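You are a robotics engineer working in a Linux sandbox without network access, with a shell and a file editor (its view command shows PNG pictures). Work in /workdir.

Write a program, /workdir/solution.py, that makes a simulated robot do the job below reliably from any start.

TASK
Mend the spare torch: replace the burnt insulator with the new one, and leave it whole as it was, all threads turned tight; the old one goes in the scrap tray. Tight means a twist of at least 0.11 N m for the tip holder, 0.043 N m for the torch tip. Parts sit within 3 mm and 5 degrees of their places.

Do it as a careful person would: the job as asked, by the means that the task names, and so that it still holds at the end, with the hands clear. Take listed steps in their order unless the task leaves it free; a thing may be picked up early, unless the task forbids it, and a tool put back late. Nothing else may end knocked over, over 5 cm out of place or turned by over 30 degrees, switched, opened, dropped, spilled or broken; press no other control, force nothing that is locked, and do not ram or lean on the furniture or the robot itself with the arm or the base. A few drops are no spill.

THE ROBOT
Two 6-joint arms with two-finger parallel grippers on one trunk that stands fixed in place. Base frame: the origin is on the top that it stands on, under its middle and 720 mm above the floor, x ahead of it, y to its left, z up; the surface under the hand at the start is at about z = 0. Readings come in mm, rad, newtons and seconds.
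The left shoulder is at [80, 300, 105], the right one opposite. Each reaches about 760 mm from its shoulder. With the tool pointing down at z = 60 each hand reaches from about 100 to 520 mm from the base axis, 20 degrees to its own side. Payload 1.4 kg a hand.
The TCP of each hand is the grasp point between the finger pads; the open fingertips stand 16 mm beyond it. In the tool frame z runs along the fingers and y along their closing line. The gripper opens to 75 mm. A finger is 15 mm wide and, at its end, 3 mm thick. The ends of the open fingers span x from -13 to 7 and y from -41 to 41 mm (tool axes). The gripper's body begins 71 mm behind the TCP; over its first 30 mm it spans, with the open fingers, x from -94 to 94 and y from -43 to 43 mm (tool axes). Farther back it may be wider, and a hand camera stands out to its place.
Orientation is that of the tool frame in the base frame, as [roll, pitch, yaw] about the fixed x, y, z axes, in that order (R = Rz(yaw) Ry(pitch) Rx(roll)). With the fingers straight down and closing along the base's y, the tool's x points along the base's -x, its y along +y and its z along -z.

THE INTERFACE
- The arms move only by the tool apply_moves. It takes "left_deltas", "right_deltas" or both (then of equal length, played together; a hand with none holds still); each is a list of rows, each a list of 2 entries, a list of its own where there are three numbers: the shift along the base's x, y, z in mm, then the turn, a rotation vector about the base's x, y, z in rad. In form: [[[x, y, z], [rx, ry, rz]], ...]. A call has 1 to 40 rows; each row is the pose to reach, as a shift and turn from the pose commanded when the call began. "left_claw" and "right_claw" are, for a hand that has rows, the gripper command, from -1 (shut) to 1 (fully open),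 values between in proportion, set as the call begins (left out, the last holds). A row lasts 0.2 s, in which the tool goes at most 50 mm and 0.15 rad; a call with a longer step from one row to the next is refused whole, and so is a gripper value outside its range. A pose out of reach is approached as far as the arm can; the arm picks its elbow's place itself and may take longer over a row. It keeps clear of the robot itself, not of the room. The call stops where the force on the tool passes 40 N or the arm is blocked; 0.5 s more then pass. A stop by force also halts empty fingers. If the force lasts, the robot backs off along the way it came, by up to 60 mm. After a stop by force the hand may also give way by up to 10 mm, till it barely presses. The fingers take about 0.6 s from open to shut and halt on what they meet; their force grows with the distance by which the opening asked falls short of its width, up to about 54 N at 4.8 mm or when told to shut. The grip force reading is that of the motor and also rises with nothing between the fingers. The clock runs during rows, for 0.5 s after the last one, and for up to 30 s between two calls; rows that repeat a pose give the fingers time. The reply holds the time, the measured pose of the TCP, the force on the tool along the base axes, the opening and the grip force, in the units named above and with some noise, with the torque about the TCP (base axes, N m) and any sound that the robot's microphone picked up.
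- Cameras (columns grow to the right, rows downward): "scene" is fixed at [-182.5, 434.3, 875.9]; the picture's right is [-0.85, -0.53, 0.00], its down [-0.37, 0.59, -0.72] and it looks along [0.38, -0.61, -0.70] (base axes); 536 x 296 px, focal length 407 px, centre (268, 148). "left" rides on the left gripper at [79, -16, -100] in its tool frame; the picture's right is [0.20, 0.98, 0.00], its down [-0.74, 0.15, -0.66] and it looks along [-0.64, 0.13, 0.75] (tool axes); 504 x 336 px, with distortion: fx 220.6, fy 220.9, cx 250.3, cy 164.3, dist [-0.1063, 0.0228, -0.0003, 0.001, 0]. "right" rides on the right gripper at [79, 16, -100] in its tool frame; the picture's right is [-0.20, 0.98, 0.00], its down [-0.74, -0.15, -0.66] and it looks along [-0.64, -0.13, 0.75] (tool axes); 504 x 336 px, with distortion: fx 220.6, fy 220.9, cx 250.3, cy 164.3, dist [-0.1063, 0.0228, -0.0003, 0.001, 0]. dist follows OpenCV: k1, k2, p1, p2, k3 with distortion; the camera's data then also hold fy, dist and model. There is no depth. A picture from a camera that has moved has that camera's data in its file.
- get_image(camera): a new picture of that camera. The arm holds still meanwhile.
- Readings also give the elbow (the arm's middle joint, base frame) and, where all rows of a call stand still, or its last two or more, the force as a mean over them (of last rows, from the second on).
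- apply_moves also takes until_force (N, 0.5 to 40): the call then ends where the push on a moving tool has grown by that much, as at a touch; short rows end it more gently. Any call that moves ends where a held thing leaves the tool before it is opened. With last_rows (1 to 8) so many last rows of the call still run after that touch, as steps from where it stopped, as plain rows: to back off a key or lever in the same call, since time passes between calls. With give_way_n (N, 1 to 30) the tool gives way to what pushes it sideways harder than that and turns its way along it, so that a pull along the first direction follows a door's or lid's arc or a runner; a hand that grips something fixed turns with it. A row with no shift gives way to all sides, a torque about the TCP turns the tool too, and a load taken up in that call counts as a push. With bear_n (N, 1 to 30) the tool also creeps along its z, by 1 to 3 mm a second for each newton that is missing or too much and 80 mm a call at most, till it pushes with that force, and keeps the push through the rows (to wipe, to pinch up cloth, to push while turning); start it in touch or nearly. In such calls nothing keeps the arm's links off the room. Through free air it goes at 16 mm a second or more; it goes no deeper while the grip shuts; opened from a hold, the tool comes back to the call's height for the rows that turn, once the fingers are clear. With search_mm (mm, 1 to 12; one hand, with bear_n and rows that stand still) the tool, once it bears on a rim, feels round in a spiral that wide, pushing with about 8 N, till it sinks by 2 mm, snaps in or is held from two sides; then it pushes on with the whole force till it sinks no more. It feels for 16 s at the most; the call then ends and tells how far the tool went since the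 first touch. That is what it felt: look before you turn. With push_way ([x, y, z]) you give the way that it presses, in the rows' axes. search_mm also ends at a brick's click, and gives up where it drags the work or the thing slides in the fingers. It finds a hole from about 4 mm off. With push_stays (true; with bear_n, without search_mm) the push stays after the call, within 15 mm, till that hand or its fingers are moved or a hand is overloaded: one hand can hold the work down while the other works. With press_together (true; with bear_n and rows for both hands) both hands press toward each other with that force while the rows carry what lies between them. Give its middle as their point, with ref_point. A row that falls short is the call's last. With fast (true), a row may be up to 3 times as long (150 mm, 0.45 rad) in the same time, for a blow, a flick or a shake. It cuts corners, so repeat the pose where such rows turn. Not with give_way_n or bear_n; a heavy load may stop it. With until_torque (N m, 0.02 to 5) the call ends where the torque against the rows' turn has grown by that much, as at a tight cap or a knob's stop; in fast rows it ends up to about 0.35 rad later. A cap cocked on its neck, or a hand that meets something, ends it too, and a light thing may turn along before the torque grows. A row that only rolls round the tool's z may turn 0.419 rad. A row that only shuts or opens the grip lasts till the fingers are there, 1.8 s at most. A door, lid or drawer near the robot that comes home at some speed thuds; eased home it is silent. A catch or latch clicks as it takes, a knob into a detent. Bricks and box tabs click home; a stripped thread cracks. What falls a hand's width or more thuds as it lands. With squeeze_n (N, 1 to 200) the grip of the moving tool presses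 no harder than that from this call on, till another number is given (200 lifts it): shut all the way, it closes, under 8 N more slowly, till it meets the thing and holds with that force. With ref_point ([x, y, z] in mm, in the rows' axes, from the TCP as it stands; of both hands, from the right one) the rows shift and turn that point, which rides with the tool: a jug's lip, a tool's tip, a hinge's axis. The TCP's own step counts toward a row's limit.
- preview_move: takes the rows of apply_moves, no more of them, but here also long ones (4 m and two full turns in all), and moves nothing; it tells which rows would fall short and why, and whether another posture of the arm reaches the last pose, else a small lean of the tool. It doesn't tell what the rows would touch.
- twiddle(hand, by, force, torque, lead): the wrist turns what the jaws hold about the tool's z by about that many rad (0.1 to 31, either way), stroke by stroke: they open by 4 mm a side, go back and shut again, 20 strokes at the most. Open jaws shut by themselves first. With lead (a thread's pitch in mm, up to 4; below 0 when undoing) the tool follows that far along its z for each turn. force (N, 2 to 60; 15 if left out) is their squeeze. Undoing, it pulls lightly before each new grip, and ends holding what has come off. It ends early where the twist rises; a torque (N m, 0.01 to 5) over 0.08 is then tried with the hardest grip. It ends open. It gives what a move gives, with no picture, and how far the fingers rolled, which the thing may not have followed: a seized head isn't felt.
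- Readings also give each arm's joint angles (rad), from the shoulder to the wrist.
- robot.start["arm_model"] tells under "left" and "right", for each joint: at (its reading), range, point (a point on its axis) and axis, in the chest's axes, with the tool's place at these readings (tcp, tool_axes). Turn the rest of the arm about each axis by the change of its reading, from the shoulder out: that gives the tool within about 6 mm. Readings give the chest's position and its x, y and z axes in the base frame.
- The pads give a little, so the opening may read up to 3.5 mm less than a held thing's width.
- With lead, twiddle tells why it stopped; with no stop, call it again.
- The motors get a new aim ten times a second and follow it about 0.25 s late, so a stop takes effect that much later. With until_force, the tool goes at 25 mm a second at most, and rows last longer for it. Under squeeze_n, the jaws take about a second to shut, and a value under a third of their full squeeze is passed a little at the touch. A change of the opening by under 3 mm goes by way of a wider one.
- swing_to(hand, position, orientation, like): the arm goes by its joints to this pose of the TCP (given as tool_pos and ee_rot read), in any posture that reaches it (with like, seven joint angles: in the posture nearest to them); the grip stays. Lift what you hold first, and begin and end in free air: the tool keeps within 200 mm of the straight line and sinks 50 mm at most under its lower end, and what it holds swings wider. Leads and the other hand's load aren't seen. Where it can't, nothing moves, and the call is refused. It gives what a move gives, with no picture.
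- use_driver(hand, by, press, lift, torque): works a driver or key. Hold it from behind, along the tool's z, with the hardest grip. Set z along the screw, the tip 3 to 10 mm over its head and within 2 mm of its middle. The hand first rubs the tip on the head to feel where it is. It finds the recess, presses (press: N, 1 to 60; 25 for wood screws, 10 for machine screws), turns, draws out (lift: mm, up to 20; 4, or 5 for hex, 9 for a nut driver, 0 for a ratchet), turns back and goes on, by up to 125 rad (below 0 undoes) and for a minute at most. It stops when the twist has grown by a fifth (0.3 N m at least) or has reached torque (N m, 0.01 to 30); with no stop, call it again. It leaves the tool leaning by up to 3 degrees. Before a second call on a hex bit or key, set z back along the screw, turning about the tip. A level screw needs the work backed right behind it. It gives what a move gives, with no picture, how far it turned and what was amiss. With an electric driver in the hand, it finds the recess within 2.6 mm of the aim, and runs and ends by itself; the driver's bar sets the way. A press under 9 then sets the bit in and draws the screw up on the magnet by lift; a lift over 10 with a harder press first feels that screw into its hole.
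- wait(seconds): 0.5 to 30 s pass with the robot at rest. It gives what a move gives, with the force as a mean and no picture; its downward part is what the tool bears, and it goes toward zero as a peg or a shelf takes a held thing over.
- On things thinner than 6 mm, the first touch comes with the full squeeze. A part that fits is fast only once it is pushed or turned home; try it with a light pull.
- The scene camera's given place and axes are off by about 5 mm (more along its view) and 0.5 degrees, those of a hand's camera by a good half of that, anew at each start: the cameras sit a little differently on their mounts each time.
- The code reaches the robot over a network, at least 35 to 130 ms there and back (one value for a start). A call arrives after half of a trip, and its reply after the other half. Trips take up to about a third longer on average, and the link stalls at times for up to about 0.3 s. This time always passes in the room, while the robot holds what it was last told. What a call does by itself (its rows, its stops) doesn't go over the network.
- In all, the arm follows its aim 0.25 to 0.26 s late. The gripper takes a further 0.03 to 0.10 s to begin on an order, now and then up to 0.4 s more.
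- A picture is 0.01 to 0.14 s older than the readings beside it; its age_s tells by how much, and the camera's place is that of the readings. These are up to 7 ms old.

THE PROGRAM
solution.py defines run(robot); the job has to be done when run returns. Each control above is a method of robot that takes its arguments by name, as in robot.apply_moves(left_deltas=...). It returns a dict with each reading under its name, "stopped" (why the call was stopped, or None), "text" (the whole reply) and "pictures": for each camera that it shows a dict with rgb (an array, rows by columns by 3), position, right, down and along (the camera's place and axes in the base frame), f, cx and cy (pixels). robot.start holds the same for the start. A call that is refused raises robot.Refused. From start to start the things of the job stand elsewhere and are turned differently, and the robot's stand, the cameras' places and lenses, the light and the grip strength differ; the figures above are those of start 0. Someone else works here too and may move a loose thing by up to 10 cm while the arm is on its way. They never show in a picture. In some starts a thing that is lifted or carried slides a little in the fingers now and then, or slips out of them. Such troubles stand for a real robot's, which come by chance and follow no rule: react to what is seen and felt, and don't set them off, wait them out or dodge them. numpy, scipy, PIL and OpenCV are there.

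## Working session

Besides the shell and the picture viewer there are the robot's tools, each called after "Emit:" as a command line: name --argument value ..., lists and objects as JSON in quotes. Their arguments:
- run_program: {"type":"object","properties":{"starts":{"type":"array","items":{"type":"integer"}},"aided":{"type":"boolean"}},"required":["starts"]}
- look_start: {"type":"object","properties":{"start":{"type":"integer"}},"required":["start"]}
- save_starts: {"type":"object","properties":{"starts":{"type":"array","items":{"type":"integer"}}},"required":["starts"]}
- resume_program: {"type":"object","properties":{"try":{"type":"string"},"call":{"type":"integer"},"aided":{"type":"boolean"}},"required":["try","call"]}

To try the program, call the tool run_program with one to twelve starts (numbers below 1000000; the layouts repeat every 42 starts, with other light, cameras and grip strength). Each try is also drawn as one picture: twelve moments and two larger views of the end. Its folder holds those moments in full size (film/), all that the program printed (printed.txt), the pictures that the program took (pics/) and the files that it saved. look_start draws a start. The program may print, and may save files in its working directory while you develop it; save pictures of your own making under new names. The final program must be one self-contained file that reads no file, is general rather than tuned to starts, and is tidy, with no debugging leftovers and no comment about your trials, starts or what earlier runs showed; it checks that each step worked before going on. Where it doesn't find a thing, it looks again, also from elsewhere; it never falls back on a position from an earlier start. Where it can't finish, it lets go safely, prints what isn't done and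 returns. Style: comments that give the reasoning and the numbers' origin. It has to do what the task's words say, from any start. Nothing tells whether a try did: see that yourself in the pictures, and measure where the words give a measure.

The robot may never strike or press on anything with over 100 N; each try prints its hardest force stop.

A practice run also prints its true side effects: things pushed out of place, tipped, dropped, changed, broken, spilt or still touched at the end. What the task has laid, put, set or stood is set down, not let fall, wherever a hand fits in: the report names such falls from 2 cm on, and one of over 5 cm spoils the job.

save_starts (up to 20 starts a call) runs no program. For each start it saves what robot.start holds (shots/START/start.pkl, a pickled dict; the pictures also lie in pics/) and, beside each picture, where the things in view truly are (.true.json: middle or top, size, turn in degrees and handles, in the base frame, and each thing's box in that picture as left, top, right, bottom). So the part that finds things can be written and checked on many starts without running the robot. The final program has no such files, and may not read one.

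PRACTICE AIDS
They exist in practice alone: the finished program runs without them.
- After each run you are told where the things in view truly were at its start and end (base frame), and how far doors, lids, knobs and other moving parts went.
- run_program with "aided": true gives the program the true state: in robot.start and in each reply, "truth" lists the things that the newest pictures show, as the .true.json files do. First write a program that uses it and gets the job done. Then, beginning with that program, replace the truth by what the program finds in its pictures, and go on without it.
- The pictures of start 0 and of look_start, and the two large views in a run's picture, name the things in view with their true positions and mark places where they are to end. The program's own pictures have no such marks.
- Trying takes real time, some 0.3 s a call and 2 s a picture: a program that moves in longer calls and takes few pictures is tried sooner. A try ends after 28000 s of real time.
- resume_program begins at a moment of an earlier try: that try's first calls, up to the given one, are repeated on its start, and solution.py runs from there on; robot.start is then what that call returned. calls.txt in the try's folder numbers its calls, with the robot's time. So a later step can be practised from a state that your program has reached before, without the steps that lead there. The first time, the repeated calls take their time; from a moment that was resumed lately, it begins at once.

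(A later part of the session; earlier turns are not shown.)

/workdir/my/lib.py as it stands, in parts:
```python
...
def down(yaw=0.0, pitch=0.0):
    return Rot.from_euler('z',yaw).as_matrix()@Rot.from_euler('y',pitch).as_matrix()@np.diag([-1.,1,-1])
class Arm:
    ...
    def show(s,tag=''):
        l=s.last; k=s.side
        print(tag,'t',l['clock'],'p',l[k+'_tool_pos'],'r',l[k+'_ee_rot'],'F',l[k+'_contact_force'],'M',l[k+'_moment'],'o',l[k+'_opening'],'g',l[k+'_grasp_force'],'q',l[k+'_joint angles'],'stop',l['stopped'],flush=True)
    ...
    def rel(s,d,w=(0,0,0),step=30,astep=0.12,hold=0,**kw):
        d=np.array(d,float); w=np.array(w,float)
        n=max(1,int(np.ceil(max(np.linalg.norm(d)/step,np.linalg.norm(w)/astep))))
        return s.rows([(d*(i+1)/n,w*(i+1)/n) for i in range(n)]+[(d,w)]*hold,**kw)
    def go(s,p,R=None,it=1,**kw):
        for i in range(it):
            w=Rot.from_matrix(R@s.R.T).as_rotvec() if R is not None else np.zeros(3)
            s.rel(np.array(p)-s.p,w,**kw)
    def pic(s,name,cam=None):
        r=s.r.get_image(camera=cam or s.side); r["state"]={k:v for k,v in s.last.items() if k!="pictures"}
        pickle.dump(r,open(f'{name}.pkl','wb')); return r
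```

```bash
cd /workdir; ls runs/006_start1 runs/006_start1/*/; cut -c1-250 runs/006_start1/printed.txt | head -20; cat > my/mont.py <<'E'
import sys,pickle,cv2,numpy as np
# usage: mont.py out cols scale rot files...
out,cols,sc,rot=sys.argv[1],int(sys.argv[2]),float(sys.argv[3]),int(sys.argv[4])
ims=[]
for f in sys.argv[5:]:
    if f.endswith('.pkl'):
        im=list(pickle.load(open(f,'rb'))['pictures'].values())[0]['rgb'][:,:,::-1].copy()
    else: im=cv2.imread(f)
    if rot and 'scene' not in f: im=im[::-1,::-1].copy()
    im=cv2.resize(im,None,fx=sc,fy=sc,interpolation=cv2.INTER_CUBIC)
    cv2.putText(im,f.split('/')[-1][:-4],(5,18),0,0.6,(0,255,255),1)
    ims.append(im)
h=max(i.shape[0] for i in ims); w=max(i.shape[1] for i in ims)
ims=[cv2.copyMakeBorder(i,0,h-i.shape[0],0,w-i.shape[1],0) for i in ims]
while len(ims)%cols: ims.append(ims[0]*0)
cv2.imwrite(out,np.vstack([np.hstack(ims[i:i+cols]) for i in range(0,len(ims),cols)]))
E
P=$(ls runs/006_start1/pics/*right.png | tail -12); python3 my/mont.py my/m.png 2 1.7 1 $(echo $P | cut -d' ' -f1-6);  python3 my/mont.py my/m2.png 2 1.7 1 $(echo $P | cut -d' ' -f7-12)
```

```text
runs/006_start1:
a.pkl
b.pkl
c.pkl
calls.txt
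d.pkl
e.pkl
f.pkl
film
film.png
g.pkl
h.pkl
i.pkl
j.pkl
k.pkl
l.pkl
pics
printed.txt
solution.py

runs/006_start1/film/:
00_0s.png
01_0s.png
02_6s.png
03_6s.png
04_11s.png
05_11s.png
06_17s.png
07_17s.png
08_23s.png
09_23s.png
10_23s.png
11_23s.png

runs/006_start1/pics/:
000_left.json
000_left.png
000_right.json
000_right.png
000_scene.json
000_scene.png
003_right.json
003_right.png
005_right.json
005_right.png
008_right.json
008_right.png
010_right.json
010_right.png
012_right.json
012_right.png
015_right.json
015_right.png
018_right.json
018_right.png
022_right.json
022_right.png
024_right.json
024_right.png
026_right.json
026_right.png
028_right.json
028_right.png
031_right.json
031_right.png
 t 0.0 p [305.2, -294.3, 126.8] r [3.129, -0.007, 3.138] F [-0.1, 0.8, 0.3] M [-0.04, 0.0, -0.01] o 75.0 g 0.1 q [0.01, 0.072, 0.0, 1.747, 1.332, 1.559, 0.016] stop None
 t 1.1 p [304.2, -293.3, 159.9] r [3.131, -0.003, 3.141] F [0.9, 0.1, -1.3] M [0.04, -0.03, 0.02] o 75.0 g 0.1 q [0.016, 0.072, 0.0, 1.614, 1.459, 1.56, 0.016] stop None
 t 3.0 p [320.5, -262.0, 270.3] r [-3.133, 0.548, -3.124] F [-0.4, -0.2, -1.0] M [0.01, 0.03, 0.01] o 75.0 g 0.1 q [0.182, -0.213, 0.0, 1.457, 1.358, 1.665, 0.14] stop None
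dict_keys(['stopped', 'text', 'taken', 'truth', 'pictures', 'state']) taken
 t 4.6 p [402.4, -199.9, 298.5] r [3.136, 0.653, 3.138] F [-0.8, -0.7, -2.8] M [-0.04, 0.02, 0.05] o 75.0 g 0.0 q [0.347, 0.105, 0.0, 1.07, 1.342, 1.777, 0.281] stop None
 t 6.3 p [420.6, -115.5, 291.6] r [3.128, 0.621, 3.129] F [-2.2, -1.4, -2.7] M [0.05, -0.03, 0.01] o 75.0 g 0.0 q [0.548, 0.403, 0.0, 0.681, 1.506, 1.873, 0.469] stop None
 t 7.5 p [421.1, -107.7, 291.2] r [3.128, 0.621, 3.129] F [-1.9, -1.1, -2.8] M [0.0, -0.03, 0.05] o 75.0 g 0.0 q [0.565, 0.436, 0.0, 0.63, 1.529, 1.883, 0.487] stop None
 t 9.6 p [369.3, -19.9, 193.9] r [-3.114, 0.578, -3.124] F [1.3, 1.1, 0.4] M [0.01, 0.01, 0.04] o 75.0 g 0.1 q [0.84, 0.354, 0.0, 1.164, 1.225, 2.004, 0.742] stop None
 t 11.5 p [352.3, -148.2, 206.5] r [-3.135, 0.615, 3.106] F [0.5, 0.9, 1.2] M [0.03, 0.0, -0.01] o 75.0 g 0.1 q [0.588, -0.082, 0.0, 1.637, 1.07, 1.92, 0.532] stop None
 t 14.1 p [262.7, -61.3, 197.3] r [3.126, 0.417, -2.168] F [-0.5, 0.2, -3.2] M [0.0, -0.07, -0.04] o 75.0 g 0.0 q [0.848, -0.024, 0.0, 1.571, 1.183, 1.504, -0.115] stop None
 t 15.2 p [212.1, -48.9, 199.9] r [3.115, 0.312, -2.068] F [0.0, -1.7, -2.2] M [0.0, -0.02, 0.02] o 75.0 g 0.0 q [1.009, 0.003, 0.0, 1.513, 1.316, 1.525, -0.061] stop None
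 t 17.7 p [214.0, -55.7, 167.3] r [-3.133, -0.009, -2.152] F [-1.4, -1.6, -1.6] M [-0.01, -0.01, -0.02] o 75.0 g 0.0 q [1.011, 0.257, 0.0, 1.368, 1.525, 1.58, 0.021] stop None
 t 18.9 p [193.1, -90.3, 171.4] r [-3.135, -0.01, -2.135] F [1.2, 0.8, 1.2] M [0.06, -0.02, -0.02] o 75.0 g 0.1 q [1.009, 0.101, 0.0, 1.538, 1.515, 1.578, 0.002] stop None
 t 20.1 p [167.8, -130.3, 131.8] r [-3.134, -0.036, -2.133] F [-0.2, 1.3, 0.4] M [0.01, 0.01, 0.0] o 75.0 g 0.0 q [1.011, -0.07, 0.0, 1.873, 1.375, 1.578, 0.0] stop None
 t 21.6 p [136.4, -192.0, 130.0] r [3.138, 0.051, -2.136] F [-0.1, 2.3, 1.7] M [0.04, -0.01, -0.03] o 75.0 g 0.1 q [0.963, -0.417, 0.0, 2.126, 1.382, 1.566, -0.042] stop None
 t 23.1 p [195.5, -183.5, 82.2] r [3.139, -0.002, -2.143] F [-0.3, 0.7, 0.6] M [-0.03, 0.03, -0.05] o 75.0 g 0.0 q [0.766, -0.178, 0.0, 2.159, 1.164, 1.569, -0.234] stop None
clock: 23.1
left_tool_pos: [397.3, 293.7, 119.1]
left_ee_rot: [-3.13, -0.005, -3.141]
left_contact_force: [0.2, -0.6, 0.5]
```

View /workdir/my/m.png

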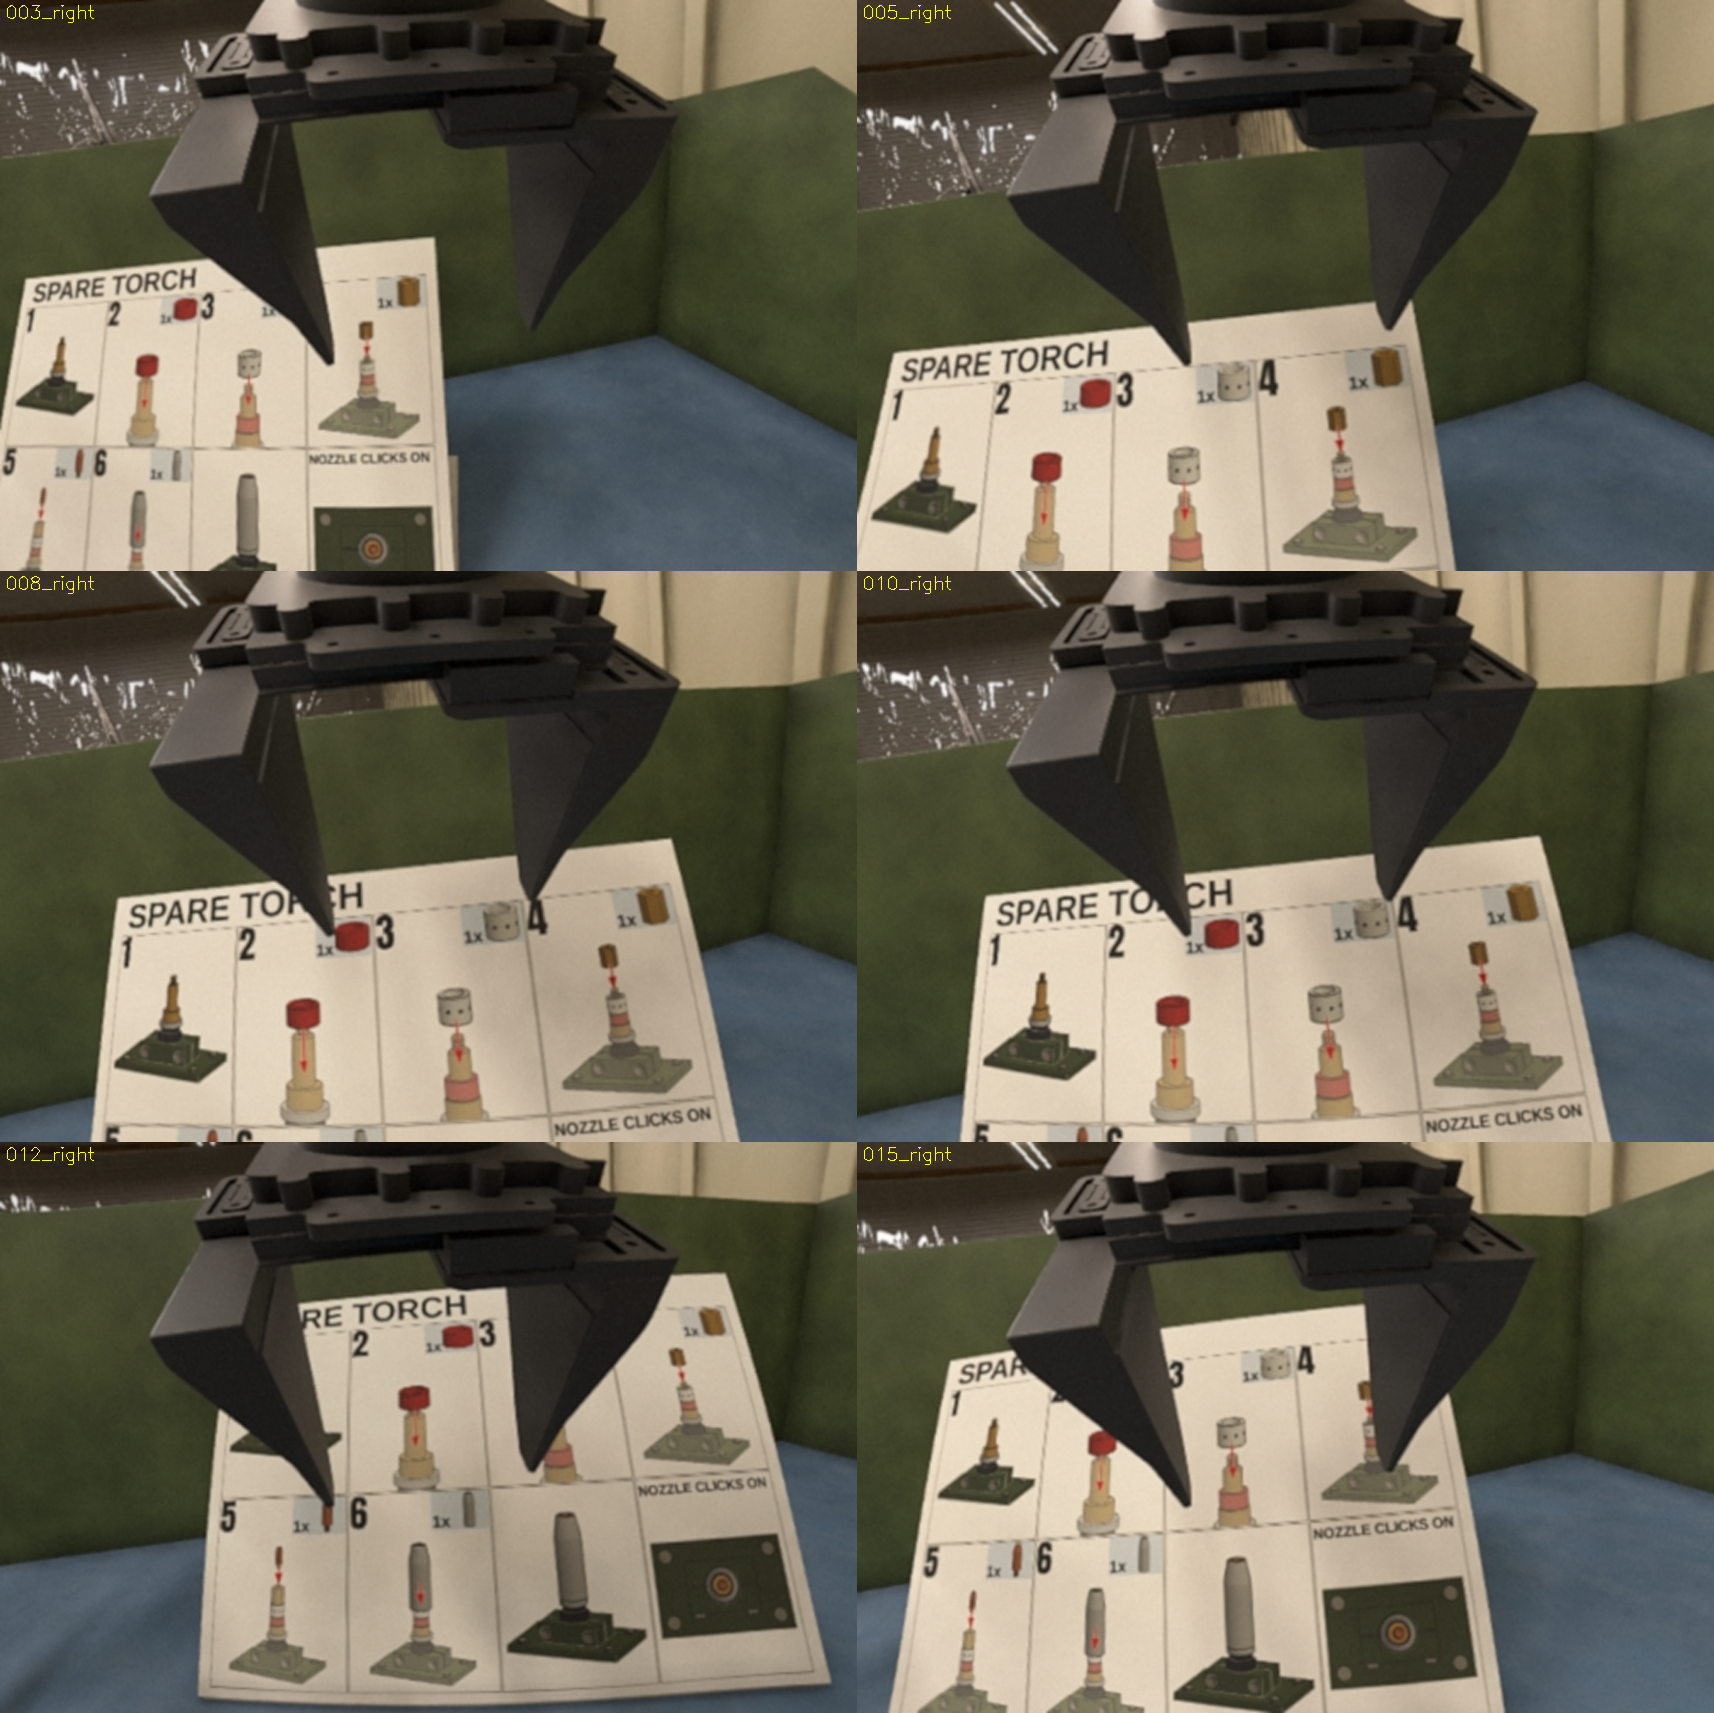

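View /workdir/my/m2.png

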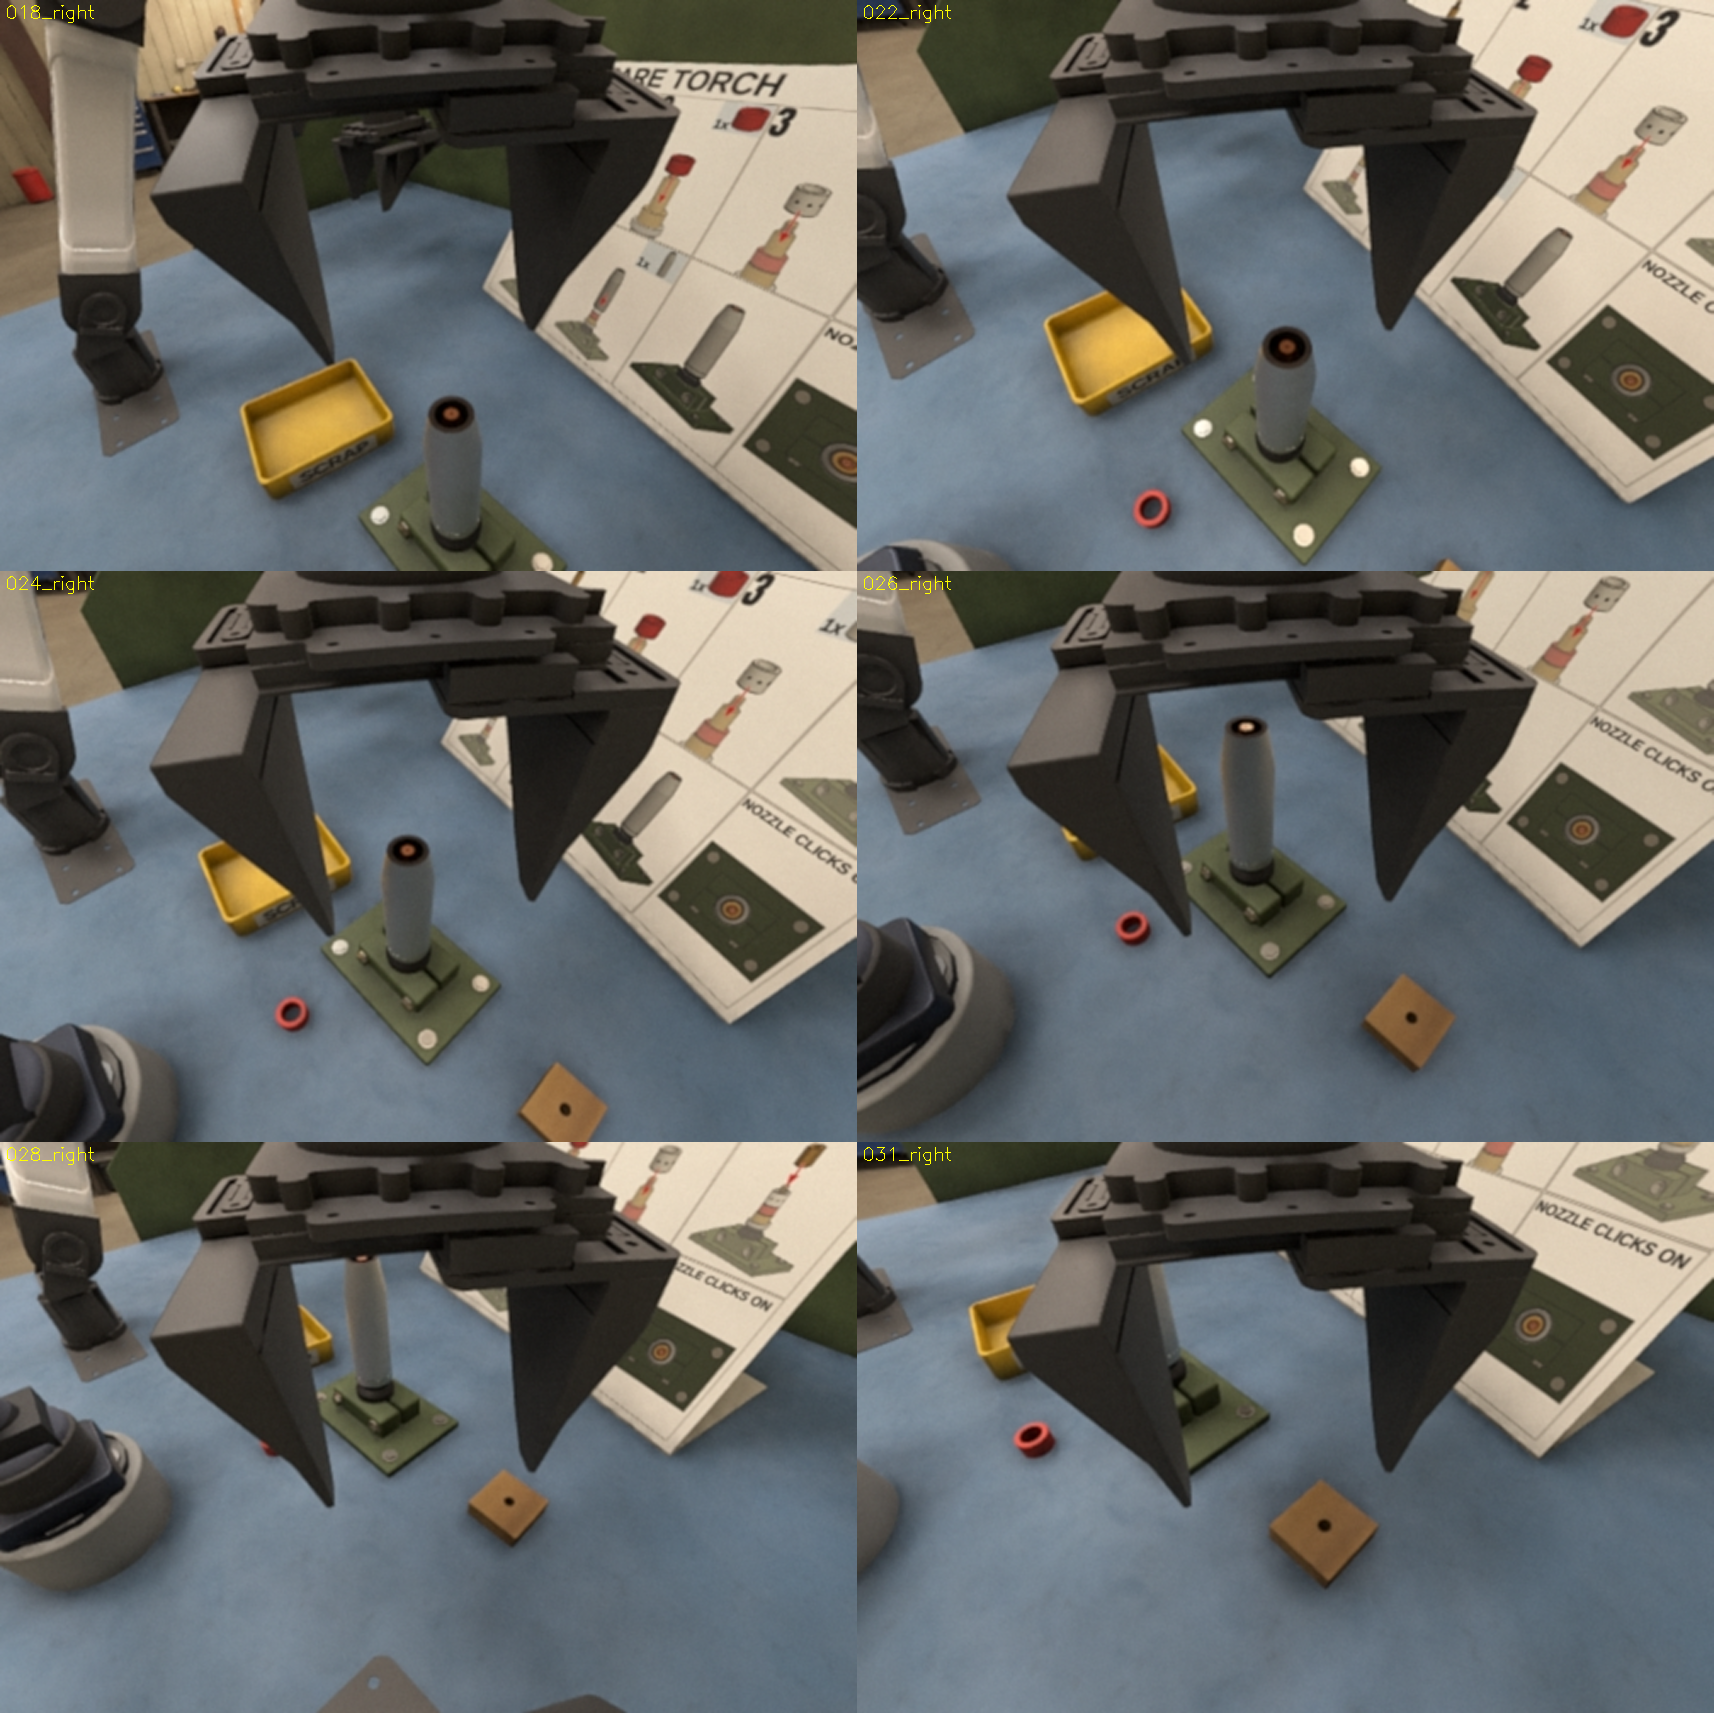

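```bash
cd /workdir; cat > my/cam.py <<'E'
import numpy as np, pickle, cv2
from scipy.spatial.transform import Rotation as Rot
def load(f):
    r=pickle.load(open(f,'rb')); p=dict(list(r['pictures'].values())[0]); p['state']=r.get('state'); p['truth']=r.get('truth'); return p
def Kof(p): return np.array([[p['f'],0,p['cx']],[0,p.get('fy',p['f']),p['cy']],[0,0,1.]]), np.array(p.get('dist',np.zeros(5)),float)
def Rof(p):
    R=np.array([p['right'],p['down'],p['along']]); u,_,v=np.linalg.svd(R); return u@v
def projc(p,X):
    K,d=Kof(p); X=np.atleast_2d(X); x=X[:,0]/X[:,2]; y=X[:,1]/X[:,2]; r2=x*x+y*y
    k=1+d[0]*r2+d[1]*r2*r2+d[4]*r2**3
    xd=x*k+2*d[2]*x*y+d[3]*(r2+2*x*x); yd=y*k+d[2]*(r2+2*y*y)+2*d[3]*x*y
    return np.c_[K[0,0]*xd+K[0,2],K[1,1]*yd+K[1,2]]
def proj(p,X): return projc(p,(np.atleast_2d(X)-p['position'])@Rof(p).T)
def ray(p,uv):
    K,d=Kof(p); n=cv2.undistortPointsIter(np.array(uv,float).reshape(-1,1,2),K,d,None,None,(3,40,1e-9)).reshape(-1,2)
    return np.c_[n,np.ones(len(n))]
def hit(p,uv,z):
    r=ray(p,uv)@Rof(p); return p['position']+r*((z-p['position'][2])/r[:,2])[:,None]
def crop(p,x0,y0,x1,y1,sc=6,grid=10,flip=False):
    im=cv2.resize(p['rgb'][y0:y1,x0:x1,::-1],None,fx=sc,fy=sc,interpolation=cv2.INTER_CUBIC)
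    if grid:
      for x in range(-(-x0//grid)*grid,x1,grid):
        X=int((x-x0+.5)*sc); cv2.line(im,(X,0),(X,8),(0,255,255)); cv2.putText(im,str(x),(X-10,20),0,0.35,(0,255,255))
      for y in range(-(-y0//grid)*grid,y1,grid):
        Y=int((y-y0+.5)*sc); cv2.line(im,(0,Y),(8,Y),(0,255,255)); cv2.putText(im,str(y),(10,Y+4),0,0.35,(0,255,255))
    return im
E
python3 - <<'E'
import sys; sys.path.insert(0,'/workdir/my')
from cam import *
import glob
for n in 'hij':
    p=load(f'runs/006_start1/{n}.pkl'); print(n,proj(p,[[215,-55,138],[131,-25,12]]).round(1))
p=load('runs/006_start1/h.pkl')
cv2.imwrite('my/m.png',np.hstack([crop(p,185,0,345,155,5),crop(load('runs/006_start1/j.pkl'),205,95,365,250,5)]))
# camera intrinsics across starts
for s in [0,1,2,3,4,5,6]:
    d=pickle.load(open(f'shots/{s}/start.pkl','rb'))
    for side in ['right']:
        q=d['pictures'][side]; R=Rot.from_euler('xyz',d[side+'_ee_rot']).as_matrix()
        print(s,q['f'],q['fy'],q['cx'],q['cy'],q['dist'],(R.T@(q['position']-d[side+'_tool_pos'])).round(1),(Rof(q)@R).round(3).tolist())
E
```

```text
h [[251.  130.1]
 [328.6  36.9]]
i [[262.2 170.6]
 [328.9  75.5]]
j [[272.2 243.9]
 [337.8 126.2]]
0 220.6 220.9 250.3 164.3 [-0.1063  0.0228 -0.0003  0.001   0.    ] [  78.5   16.1 -100.6] [[-0.202, 0.979, -0.001], [-0.739, -0.153, -0.656], [-0.643, -0.132, 0.755]]
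1 220.6 220.9 250.3 164.3 [-0.1063  0.0228 -0.0003  0.001   0.    ] [  78.9   16.  -100.6] [[-0.204, 0.979, 0.0], [-0.738, -0.154, -0.657], [-0.643, -0.135, 0.754]]
2 220.6 220.9 250.3 164.3 [-0.1063  0.0228 -0.0003  0.001   0.    ] [  78.5   16.1 -100.5] [[-0.202, 0.979, 0.001], [-0.74, -0.152, -0.656], [-0.642, -0.133, 0.755]]
3 220.6 220.9 250.3 164.3 [-0.1063  0.0228 -0.0003  0.001   0.    ] [  78.5   16.  -100.4] [[-0.203, 0.979, -0.0], [-0.739, -0.153, -0.656], [-0.642, -0.133, 0.755]]
4 220.6 220.9 250.3 164.3 [-0.1063  0.0228 -0.0003  0.001   0.    ] [  78.6   16.  -100.3] [[-0.203, 0.979, -0.0], [-0.739, -0.154, -0.656], [-0.642, -0.133, 0.755]]
5 220.6 220.9 250.3 164.3 [-0.1063  0.0228 -0.0003  0.001   0.    ] [  78.3   16.3 -100.3] [[-0.203, 0.979, 0.002], [-0.737, -0.152, -0.658], [-0.644, -0.135, 0.753]]
6 220.6 220.9 250.3 164.3 [-0.1063  0.0228 -0.0003  0.001   0.    ] [  78.6   16.1 -100.6] [[-0.202, 0.979, -0.0], [-0.737, -0.152, -0.659], [-0.645, -0.133, 0.752]]
```

View /workdir/my/m.png

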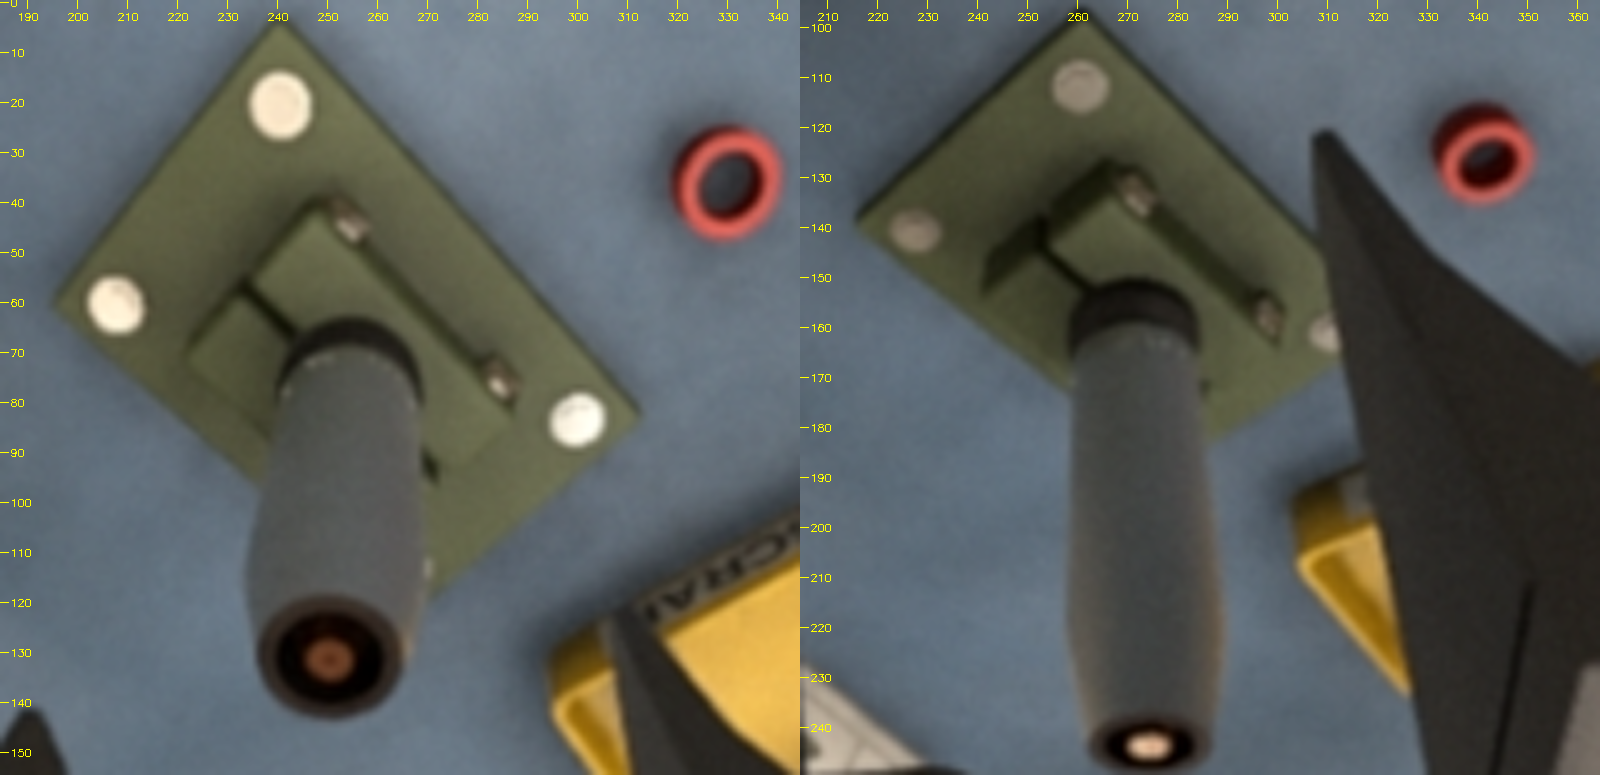

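```bash
cd /workdir; cat my/lib.py > solution.py; cat >> solution.py <<'E'
def run(robot):
    a=Arm(robot,'right')
    az=np.arctan2(245,155)
    a.go([260,-200,165],down(az/2)); a.show()
    a.go([215,-55,166],down(az),it=2); a.show()
    a.pic('a')
    a.go([215,-55,120],down(az),it=2); a.show()
    a.pic('b')
    a.go([215,-55,76],down(az),it=3); a.show()
    a.pic('c')
    a.rel([0,0,0],claw=-1,hold=4); a.show('grip')
    a.pic('d')
    for i in range(8):
        a.rel([0,0,4]); a.show('up'); print([k for k in a.last if 'sound' in k or 'mic' in k], a.last['text'].split('right_elbow')[1])
    a.pic('e')
    a.go([215,-55,140],down(az),it=2); a.show()
    a.pic('f')
    a.go([215,-55,167],down(az),it=2); a.show()
    a.pic('g')
    print(a.last['text']); print(a.last['truth'])
    a.rel([0,0,15],-0.12*np.array([-np.sin(az),np.cos(az),0])); a.show()
    a.pic('h')
    a.go([290,-180,160],down(az/2)); a.show()
    a.go([290,-180,40],down(az/2),it=2); a.show()
    a.pic('i')
    for i in range(8):
        a.rel([0,0,-3]); a.show('dn')
    a.rel([0,0,0],claw=1,hold=3); a.show('rel')
    a.go([290,-180,150],down(az/2)); a.show()
    a.go([215,-55,166],down(az),it=2); a.show()
    r=a.pic('j'); print(r['truth'])
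    a.go([215,-55,125],down(az),it=2); a.show()
    r=a.pic('k')
    a.go([215,-55,100],down(az),it=2); a.show()
    r=a.pic('l')
    a.go([215,-55,80],down(az),it=2); a.show()
    r=a.pic('m'); print(r['truth'])
E
```

```text
(no output)
```

Emit:
run_program --starts '[1]' --aided true

```text
start 1: the program ran to its end; ended at 49 s after 56 calls; force stops 0; side effects: none; picture: runs/007_start1/film.png
truly, at the start (base frame, mm): new insulator middle [131.0, -25.0, 6.0], turned 23.0 degrees; torch nozzle middle [215.0, -55.0, 94.0], turned -90.0 degrees; scrap tray top [192.0, 93.0, 4.0], turned -9.0 degrees; leaflet middle [500.0, -84.0, 133.0], turned -105.0 degrees; scrap tray middle [192.0, 93.0, 14.0], turned -9.0 degrees
truly, at the end (base frame, mm): new insulator middle [131.0, -25.0, 6.0], turned 23.0 degrees; gas diffuser middle [215.0, -55.0, 83.0], turned -90.0 degrees; tip holder middle [215.0, -55.0, 103.0], turned -90.0 degrees; torch tip middle [215.0, -55.0, 123.0], turned -90.0 degrees; torch nozzle middle [296.0, -180.0, 44.0], turned -118.0 degrees; burnt insulator middle [215.0, -55.0, 68.0], turned -90.0 degrees; scrap tray top [192.0, 93.0, 4.0], turned -9.0 degrees; scrap tray middle [192.0, 93.0, 14.0], turned -9.0 degrees; leaflet middle [500.0, -84.0, 133.0], turned -105.0 degrees
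4.0]}, {'name': 'torch tip', 'centre': [215.0, -55.0, 123.0], 'size': [10.0, 10.0, 31.0], 'yaw': -90.0, 'tilt': 0, 'foot_top_z': [107.0, 138.0]}, {'name': 'torch nozzle', 'centre': [296.0, -180.0, 44.0], 'size': [29.0, 29.0, 88.0], 'yaw': -118.0, 'tilt': 0, 'foot_top_z': [0.0, 88.0]}, {'name': 'burnt insulator', 'centre': [215.0, -55.0, 68.0], 'size': [21.0, 21.0, 12.0], 'yaw': -90.0, 'tilt': 0, 'foot_top_z': [62.0, 74.0]}, {'name': 'scrap tray', 'top': [192.0, 93.0, 4.0], 'size': [104.0, 84.0], 'yaw': -9.0}, {'name': 'scrap tray', 'centre': [192.0, 93.0, 14.0], 'size': [110.0, 90.0, 28.0], 'yaw': -9.0, 'tilt': 0, 'foot_top_z': [0.0, 28.0]}, {'name': 'leaflet', 'centre': [500.0, -84.0, 133.0], 'size': [420.0, 193.0, 265.0], 'yaw': -105.0, 'tilt': 0, 'foot_top_z': [0.0, 265.0]}]
 t 44.8 p [217.1, -51.4, 120.9] r [3.141, 0.007, -2.138] F [0.8, 0.3, 1.6] M [0.01, 0.02, -0.01] o 74.7 g 0.0 q [1.007, 0.246, 0.0, 1.564, 1.325, 1.571, 0.003] stop None
 t 46.7 p [216.3, -53.0, 97.0] r [-3.14, 0.005, -2.131] F [0.5, -0.2, -0.1] M [-0.02, 0.02, -0.04] o 74.7 g 0.0 q [1.009, 0.244, 0.0, 1.66, 1.23, 1.573, -0.002] stop None
 t 48.7 p [217.1, -53.2, 80.2] r [-3.141, 0.014, -2.136] F [0.1, 1.0, -0.3] M [-0.02, 0.0, -0.02] o 74.7 g 0.0 q [1.005, 0.244, 0.0, 1.726, 1.155, 1.571, -0.002] stop None
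[{'name': 'new insulator', 'centre': [131.0, -25.0, 6.0], 'size': [21.0, 21.0, 12.0], 'yaw': 23.0, 'tilt': 0, 'foot_top_z': [0.0, 12.0]}, {'name': 'gas diffuser', 'centre': [215.0, -55.0, 83.0], 'size': [21.0, 21.0, 18.0], 'yaw': -90.0, 'tilt': 0, 'foot_top_z': [74.0, 92.0]}, {'name': 'tip holder', 'centre': [215.0, -55.0, 103.0], 'size': [17.0, 20.0, 22.0], 'yaw': -90.0, 'tilt': 0, 'foot_top_z': [92.0, 114.0]}, {'name': 'torch tip', 'centre': [215.0, -55.0, 123.0], 'size': [10.0, 10.0, 31.0], 'yaw': -90.0, 'tilt': 0, 'foot_top_z': [107.0, 138.0]}, {'name': 'torch nozzle', 'centre': [296.0, -180.0, 44.0], 'size': [29.0, 29.0, 88.0], 'yaw': -118.0, 'tilt': 0, 'foot_top_z': [0.0, 88.0]}, {'name': 'burnt insulator', 'centre': [215.0, -55.0, 68.0], 'size': [21.0, 21.0, 12.0], 'yaw': -90.0, 'tilt': 0, 'foot_top_z': [62.0, 74.0]}, {'name': 'scrap tray', 'top': [192.0, 93.0, 4.0], 'size': [104.0, 84.0], 'yaw': -9.0}, {'name': 'scrap tray', 'centre': [192.0, 93.0, 14.0], 'size': [110.0, 90.0, 28.0], 'yaw': -9.0, 'tilt': 0, 'foot_top_z': [0.0, 28.0]}, {'name': 'leaflet', 'centre': [500.0, -84.0, 133.0], 'size': [420.0, 193.0, 265.0], 'yaw': -105.0, 'tilt': 0, 'foot_top_z': [0.0, 265.0]}]
```

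```bash
cd /workdir; cut -c1-170 runs/007_start1/printed.txt | grep -v "^left_\|^chest" | head -75; python3 my/mont.py my/m.png 3 1.15 1 runs/007_start1/{a,c,d,e,f,g,h,i,j,k,l,m}.pkl
```

```text
 t 1.8 p [260.4, -198.5, 156.6] r [3.128, -0.016, -2.66] F [0.8, 0.8, -1.4] M [0.02, -0.03, -0.01] o 75.0 g 0.1 q [0.463, 0.005, 0.0, 1.698, 1.454, 1.557, -0.019] stop No
 t 4.5 p [213.8, -57.1, 166.9] r [-3.14, -0.011, -2.126] F [-1.2, -3.1, -1.9] M [0.04, 0.05, 0.02] o 75.0 g 0.0 q [1.009, 0.253, 0.0, 1.374, 1.525, 1.573, -0.007] stop No
 t 6.8 p [215.6, -53.5, 116.7] r [-3.14, -0.009, -2.129] F [0.9, 1.6, 1.2] M [-0.02, 0.01, 0.02] o 75.0 g 0.1 q [1.009, 0.251, 0.0, 1.578, 1.323, 1.573, -0.003] stop None
 t 9.7 p [212.8, -57.7, 76.4] r [-3.14, -0.013, -2.134] F [0.5, 0.6, 3.7] M [0.12, -0.11, 0.03] o 75.0 g 0.1 q [1.009, 0.25, 0.0, 1.738, 1.166, 1.573, 0.002] stop None
grip t 12.0 p [213.5, -54.2, 76.7] r [3.128, 0.007, -2.145] F [-0.4, -0.2, 3.4] M [-0.06, 0.06, -0.01] o 28.2 g 57.8 q [1.004, 0.244, 0.0, 1.74, 1.15, 1.557, 0.007] stop 
up t 13.0 p [213.8, -54.4, 76.8] r [3.128, 0.007, -2.145] F [-1.3, 0.9, 1.0] M [-0.01, 0.04, 0.04] o 28.2 g 57.8 q [1.002, 0.244, 0.0, 1.74, 1.15, 1.557, 0.007] stop None
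[] : [105.0, -229.1, 360.9]
right joints allow a turn about the tool's z of: [2.094, -2.094]
up t 13.8 p [213.9, -54.5, 77.0] r [3.128, 0.005, -2.145] F [-1.6, 0.3, -2.0] M [0.04, 0.04, 0.01] o 28.2 g 58.0 q [1.002, 0.244, 0.0, 1.74, 1.15, 1.557, 0.007] stop None
[] : [105.0, -229.1, 360.9]
right joints allow a turn about the tool's z of: [2.094, -2.094]
up t 14.7 p [213.3, -54.4, 77.2] r [3.128, 0.005, -2.145] F [-1.0, -2.3, -5.7] M [0.04, 0.03, 0.0] o 28.2 g 57.7 q [1.004, 0.244, 0.0, 1.74, 1.152, 1.557, 0.007] stop Non
[] : [105.0, -229.1, 360.9]
right joints allow a turn about the tool's z of: [2.094, -2.094]
up t 15.6 p [213.1, -54.7, 77.4] r [3.128, 0.003, -2.145] F [-2.1, -1.7, -7.8] M [0.0, 0.04, 0.05] o 28.2 g 58.3 q [1.004, 0.244, 0.0, 1.738, 1.155, 1.557, 0.007] stop No
[] : [105.0, -229.1, 360.9]
right joints allow a turn about the tool's z of: [2.094, -2.094]
up t 16.4 p [212.9, -54.9, 77.6] r [3.128, 0.002, -2.143] F [-2.0, -3.3, -10.6] M [0.06, 0.03, 0.0] o 28.2 g 58.1 q [1.004, 0.244, 0.0, 1.738, 1.157, 1.557, 0.005] stop N
[] : [105.0, -229.1, 360.9]
right joints allow a turn about the tool's z of: [2.094, -2.094]
up t 17.3 p [212.8, -54.9, 78.1] r [3.127, -0.005, -2.145] F [-2.1, -3.5, -12.4] M [0.0, 0.05, 0.06] o 28.2 g 57.5 q [1.004, 0.25, 0.0, 1.731, 1.166, 1.557, 0.007] stop N
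[] : [106.0, -228.1, 360.9]
right joints allow a turn about the tool's z of: [2.094, -2.094]
up t 18.1 p [212.9, -54.8, 81.4] r [3.128, -0.007, -2.145] F [-3.2, -4.2, -12.7] M [-0.01, 0.06, 0.02] o 28.2 g 58.3 q [1.004, 0.25, 0.0, 1.717, 1.18, 1.557, 0.007] stop 
[] : [106.0, -228.1, 360.9]
right joints allow a turn about the tool's z of: [2.094, -2.094]
up t 19.0 p [214.6, -54.0, 92.9] r [3.131, -0.005, -2.147] F [-1.5, -1.6, -2.0] M [0.05, 0.02, 0.04] o 28.2 g 58.2 q [1.002, 0.25, 0.0, 1.672, 1.225, 1.56, 0.007] stop No
[] : [106.0, -228.1, 360.9]
right joints allow a turn about the tool's z of: [2.094, -2.094]
heard: pop
 t 21.2 p [217.0, -54.2, 142.7] r [-3.14, 0.004, -2.143] F [-0.6, 0.3, -3.3] M [0.01, 0.01, 0.01] o 28.2 g 58.3 q [1.002, 0.244, 0.0, 1.48, 1.414, 1.573, 0.003] stop None
 t 23.2 p [217.1, -54.4, 170.7] r [-3.133, 0.019, -2.135] F [0.8, 0.8, -0.5] M [-0.02, 0.0, 0.0] o 28.2 g 57.8 q [1.007, 0.244, 0.0, 1.363, 1.515, 1.58, 0.0] stop None
clock: 23.2
right_tool_pos: [217.1, -54.4, 170.7]
right_ee_rot: [-3.133, 0.019, -2.135]
right_contact_force: [0.8, 0.8, -0.5]
right_moment: [-0.02, 0.0, 0.0]
right_opening: 28.2
right_grasp_force: 57.8
right_joint angles: [1.007, 0.244, 0.0, 1.363, 1.515, 1.58, 0.0]
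right_elbow: [104.9, -229.0, 360.8]
right joints allow a turn about the tool's z of: [0.0, 0.0]
[{'name': 'new insulator', 'centre': [131.0, -25.0, 6.0], 'size': [21.0, 21.0, 12.0], 'yaw': 23.0, 'tilt': 0, 'foot_top_z': [0.0, 12.0]}, {'name': 'gas diffuser', 'centre
 t 24.4 p [214.8, -57.9, 190.2] r [-3.133, 0.106, -2.134] F [1.5, 1.6, 0.6] M [0.06, -0.02, 0.0] o 28.2 g 57.7 q [1.007, 0.162, 0.0, 1.374, 1.499, 1.58, 0.0] stop None
 t 26.4 p [290.0, -179.1, 161.6] r [-3.128, 0.017, -2.632] F [0.6, 0.4, 0.1] M [-0.03, -0.01, -0.01] o 28.2 g 58.3 q [0.496, 0.113, 0.0, 1.557, 1.452, 1.583, -0.016] stop
 t 29.0 p [292.2, -179.4, 41.0] r [-3.14, 0.017, -2.637] F [-0.2, -0.4, 0.0] M [-0.06, 0.01, -0.03] o 28.2 g 58.3 q [0.483, 0.168, 0.0, 1.983, 0.976, 1.573, -0.021] stop 
dn t 30.0 p [292.8, -179.4, 37.7] r [-3.14, 0.017, -2.637] F [-0.5, 1.0, -0.3] M [-0.04, 0.02, -0.03] o 28.2 g 58.4 q [0.483, 0.171, 0.0, 1.99, 0.963, 1.573, -0.021] stop
dn t 30.9 p [292.0, -179.6, 34.5] r [-3.14, 0.017, -2.637] F [-0.9, 0.7, -0.3] M [-0.02, -0.01, 0.0] o 28.2 g 58.0 q [0.483, 0.173, 0.0, 2.0, 0.951, 1.573, -0.021] stop N
dn t 31.8 p [292.8, -178.8, 31.2] r [-3.14, 0.017, -2.637] F [0.2, 0.2, -0.5] M [-0.02, 0.02, -0.03] o 28.2 g 57.8 q [0.483, 0.182, 0.0, 2.005, 0.937, 1.573, -0.021] stop
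dn t 32.6 p [292.5, -179.2, 28.6] r [-3.14, 0.017, -2.637] F [-0.2, 0.6, -0.3] M [-0.02, 0.02, -0.04] o 28.2 g 58.4 q [0.483, 0.185, 0.0, 2.012, 0.927, 1.573, -0.021] sto
dn t 33.5 p [292.5, -179.5, 25.2] r [-3.14, 0.017, -2.637] F [0.2, 0.5, -1.1] M [-0.05, 0.0, -0.02] o 28.2 g 57.8 q [0.483, 0.188, 0.0, 2.023, 0.915, 1.573, -0.021] stop 
dn t 34.4 p [293.3, -179.2, 24.6] r [-3.14, 0.021, -2.637] F [1.1, 0.5, 3.1] M [0.01, 0.0, -0.04] o 28.2 g 58.0 q [0.483, 0.188, 0.0, 2.023, 0.908, 1.573, -0.021] stop No
dn t 35.5 p [293.3, -179.1, 24.5] r [-3.14, 0.021, -2.637] F [0.5, -0.3, 6.2] M [0.03, 0.08, -0.04] o 28.2 g 57.9 q [0.483, 0.188, 0.0, 2.023, 0.908, 1.571, -0.023] stop 
dn t 36.3 p [293.3, -179.1, 24.3] r [-3.141, 0.021, -2.635] F [1.2, 0.4, 7.9] M [0.04, 0.08, -0.04] o 28.2 g 58.0 q [0.483, 0.19, 0.0, 2.025, 0.908, 1.571, -0.023] stop N
rel t 38.2 p [290.1, -177.3, 26.6] r [3.124, 0.018, -2.637] F [-1.6, 0.0, 10.1] M [-0.09, -0.1, -0.03] o 74.7 g 0.1 q [0.482, 0.182, 0.0, 2.025, 0.918, 1.553, -0.023] sto
 t 39.9 p [293.5, -179.0, 125.2] r [3.133, -0.011, -2.639] F [-0.5, 0.1, -0.4] M [0.03, -0.04, -0.02] o 74.7 g 0.0 q [0.476, 0.141, 0.0, 1.674, 1.337, 1.562, -0.026] stop
 t 42.8 p [213.9, -59.5, 166.0] r [-3.14, -0.014, -2.143] F [-0.4, -2.6, -1.2] M [-0.09, 0.02, 0.02] o 74.7 g 0.0 q [1.002, 0.246, 0.0, 1.388, 1.522, 1.573, 0.003] stop N
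[{'name': 'new insulator', 'centre': [131.0, -25.0, 6.0], 'size': [21.0, 21.0, 12.0], 'yaw': 23.0, 'tilt': 0, 'foot_top_z': [0.0, 12.0]}, {'name': 'gas diffuser', 'centre
 t 44.8 p [217.1, -51.4, 120.9] r [3.141, 0.007, -2.138] F [0.8, 0.3, 1.6] M [0.01, 0.02, -0.01] o 74.7 g 0.0 q [1.007, 0.246, 0.0, 1.564, 1.325, 1.571, 0.003] stop None
 t 46.7 p [216.3, -53.0, 97.0] r [-3.14, 0.005, -2.131] F [0.5, -0.2, -0.1] M [-0.02, 0.02, -0.04] o 74.7 g 0.0 q [1.009, 0.244, 0.0, 1.66, 1.23, 1.573, -0.002] stop None
 t 48.7 p [217.1, -53.2, 80.2] r [-3.141, 0.014, -2.136] F [0.1, 1.0, -0.3] M [-0.02, 0.0, -0.02] o 74.7 g 0.0 q [1.005, 0.244, 0.0, 1.726, 1.155, 1.571, -0.002] stop Non
[{'name': 'new insulator', 'centre': [131.0, -25.0, 6.0], 'size': [21.0, 21.0, 12.0], 'yaw': 23.0, 'tilt': 0, 'foot_top_z': [0.0, 12.0]}, {'name': 'gas diffuser', 'centre
```

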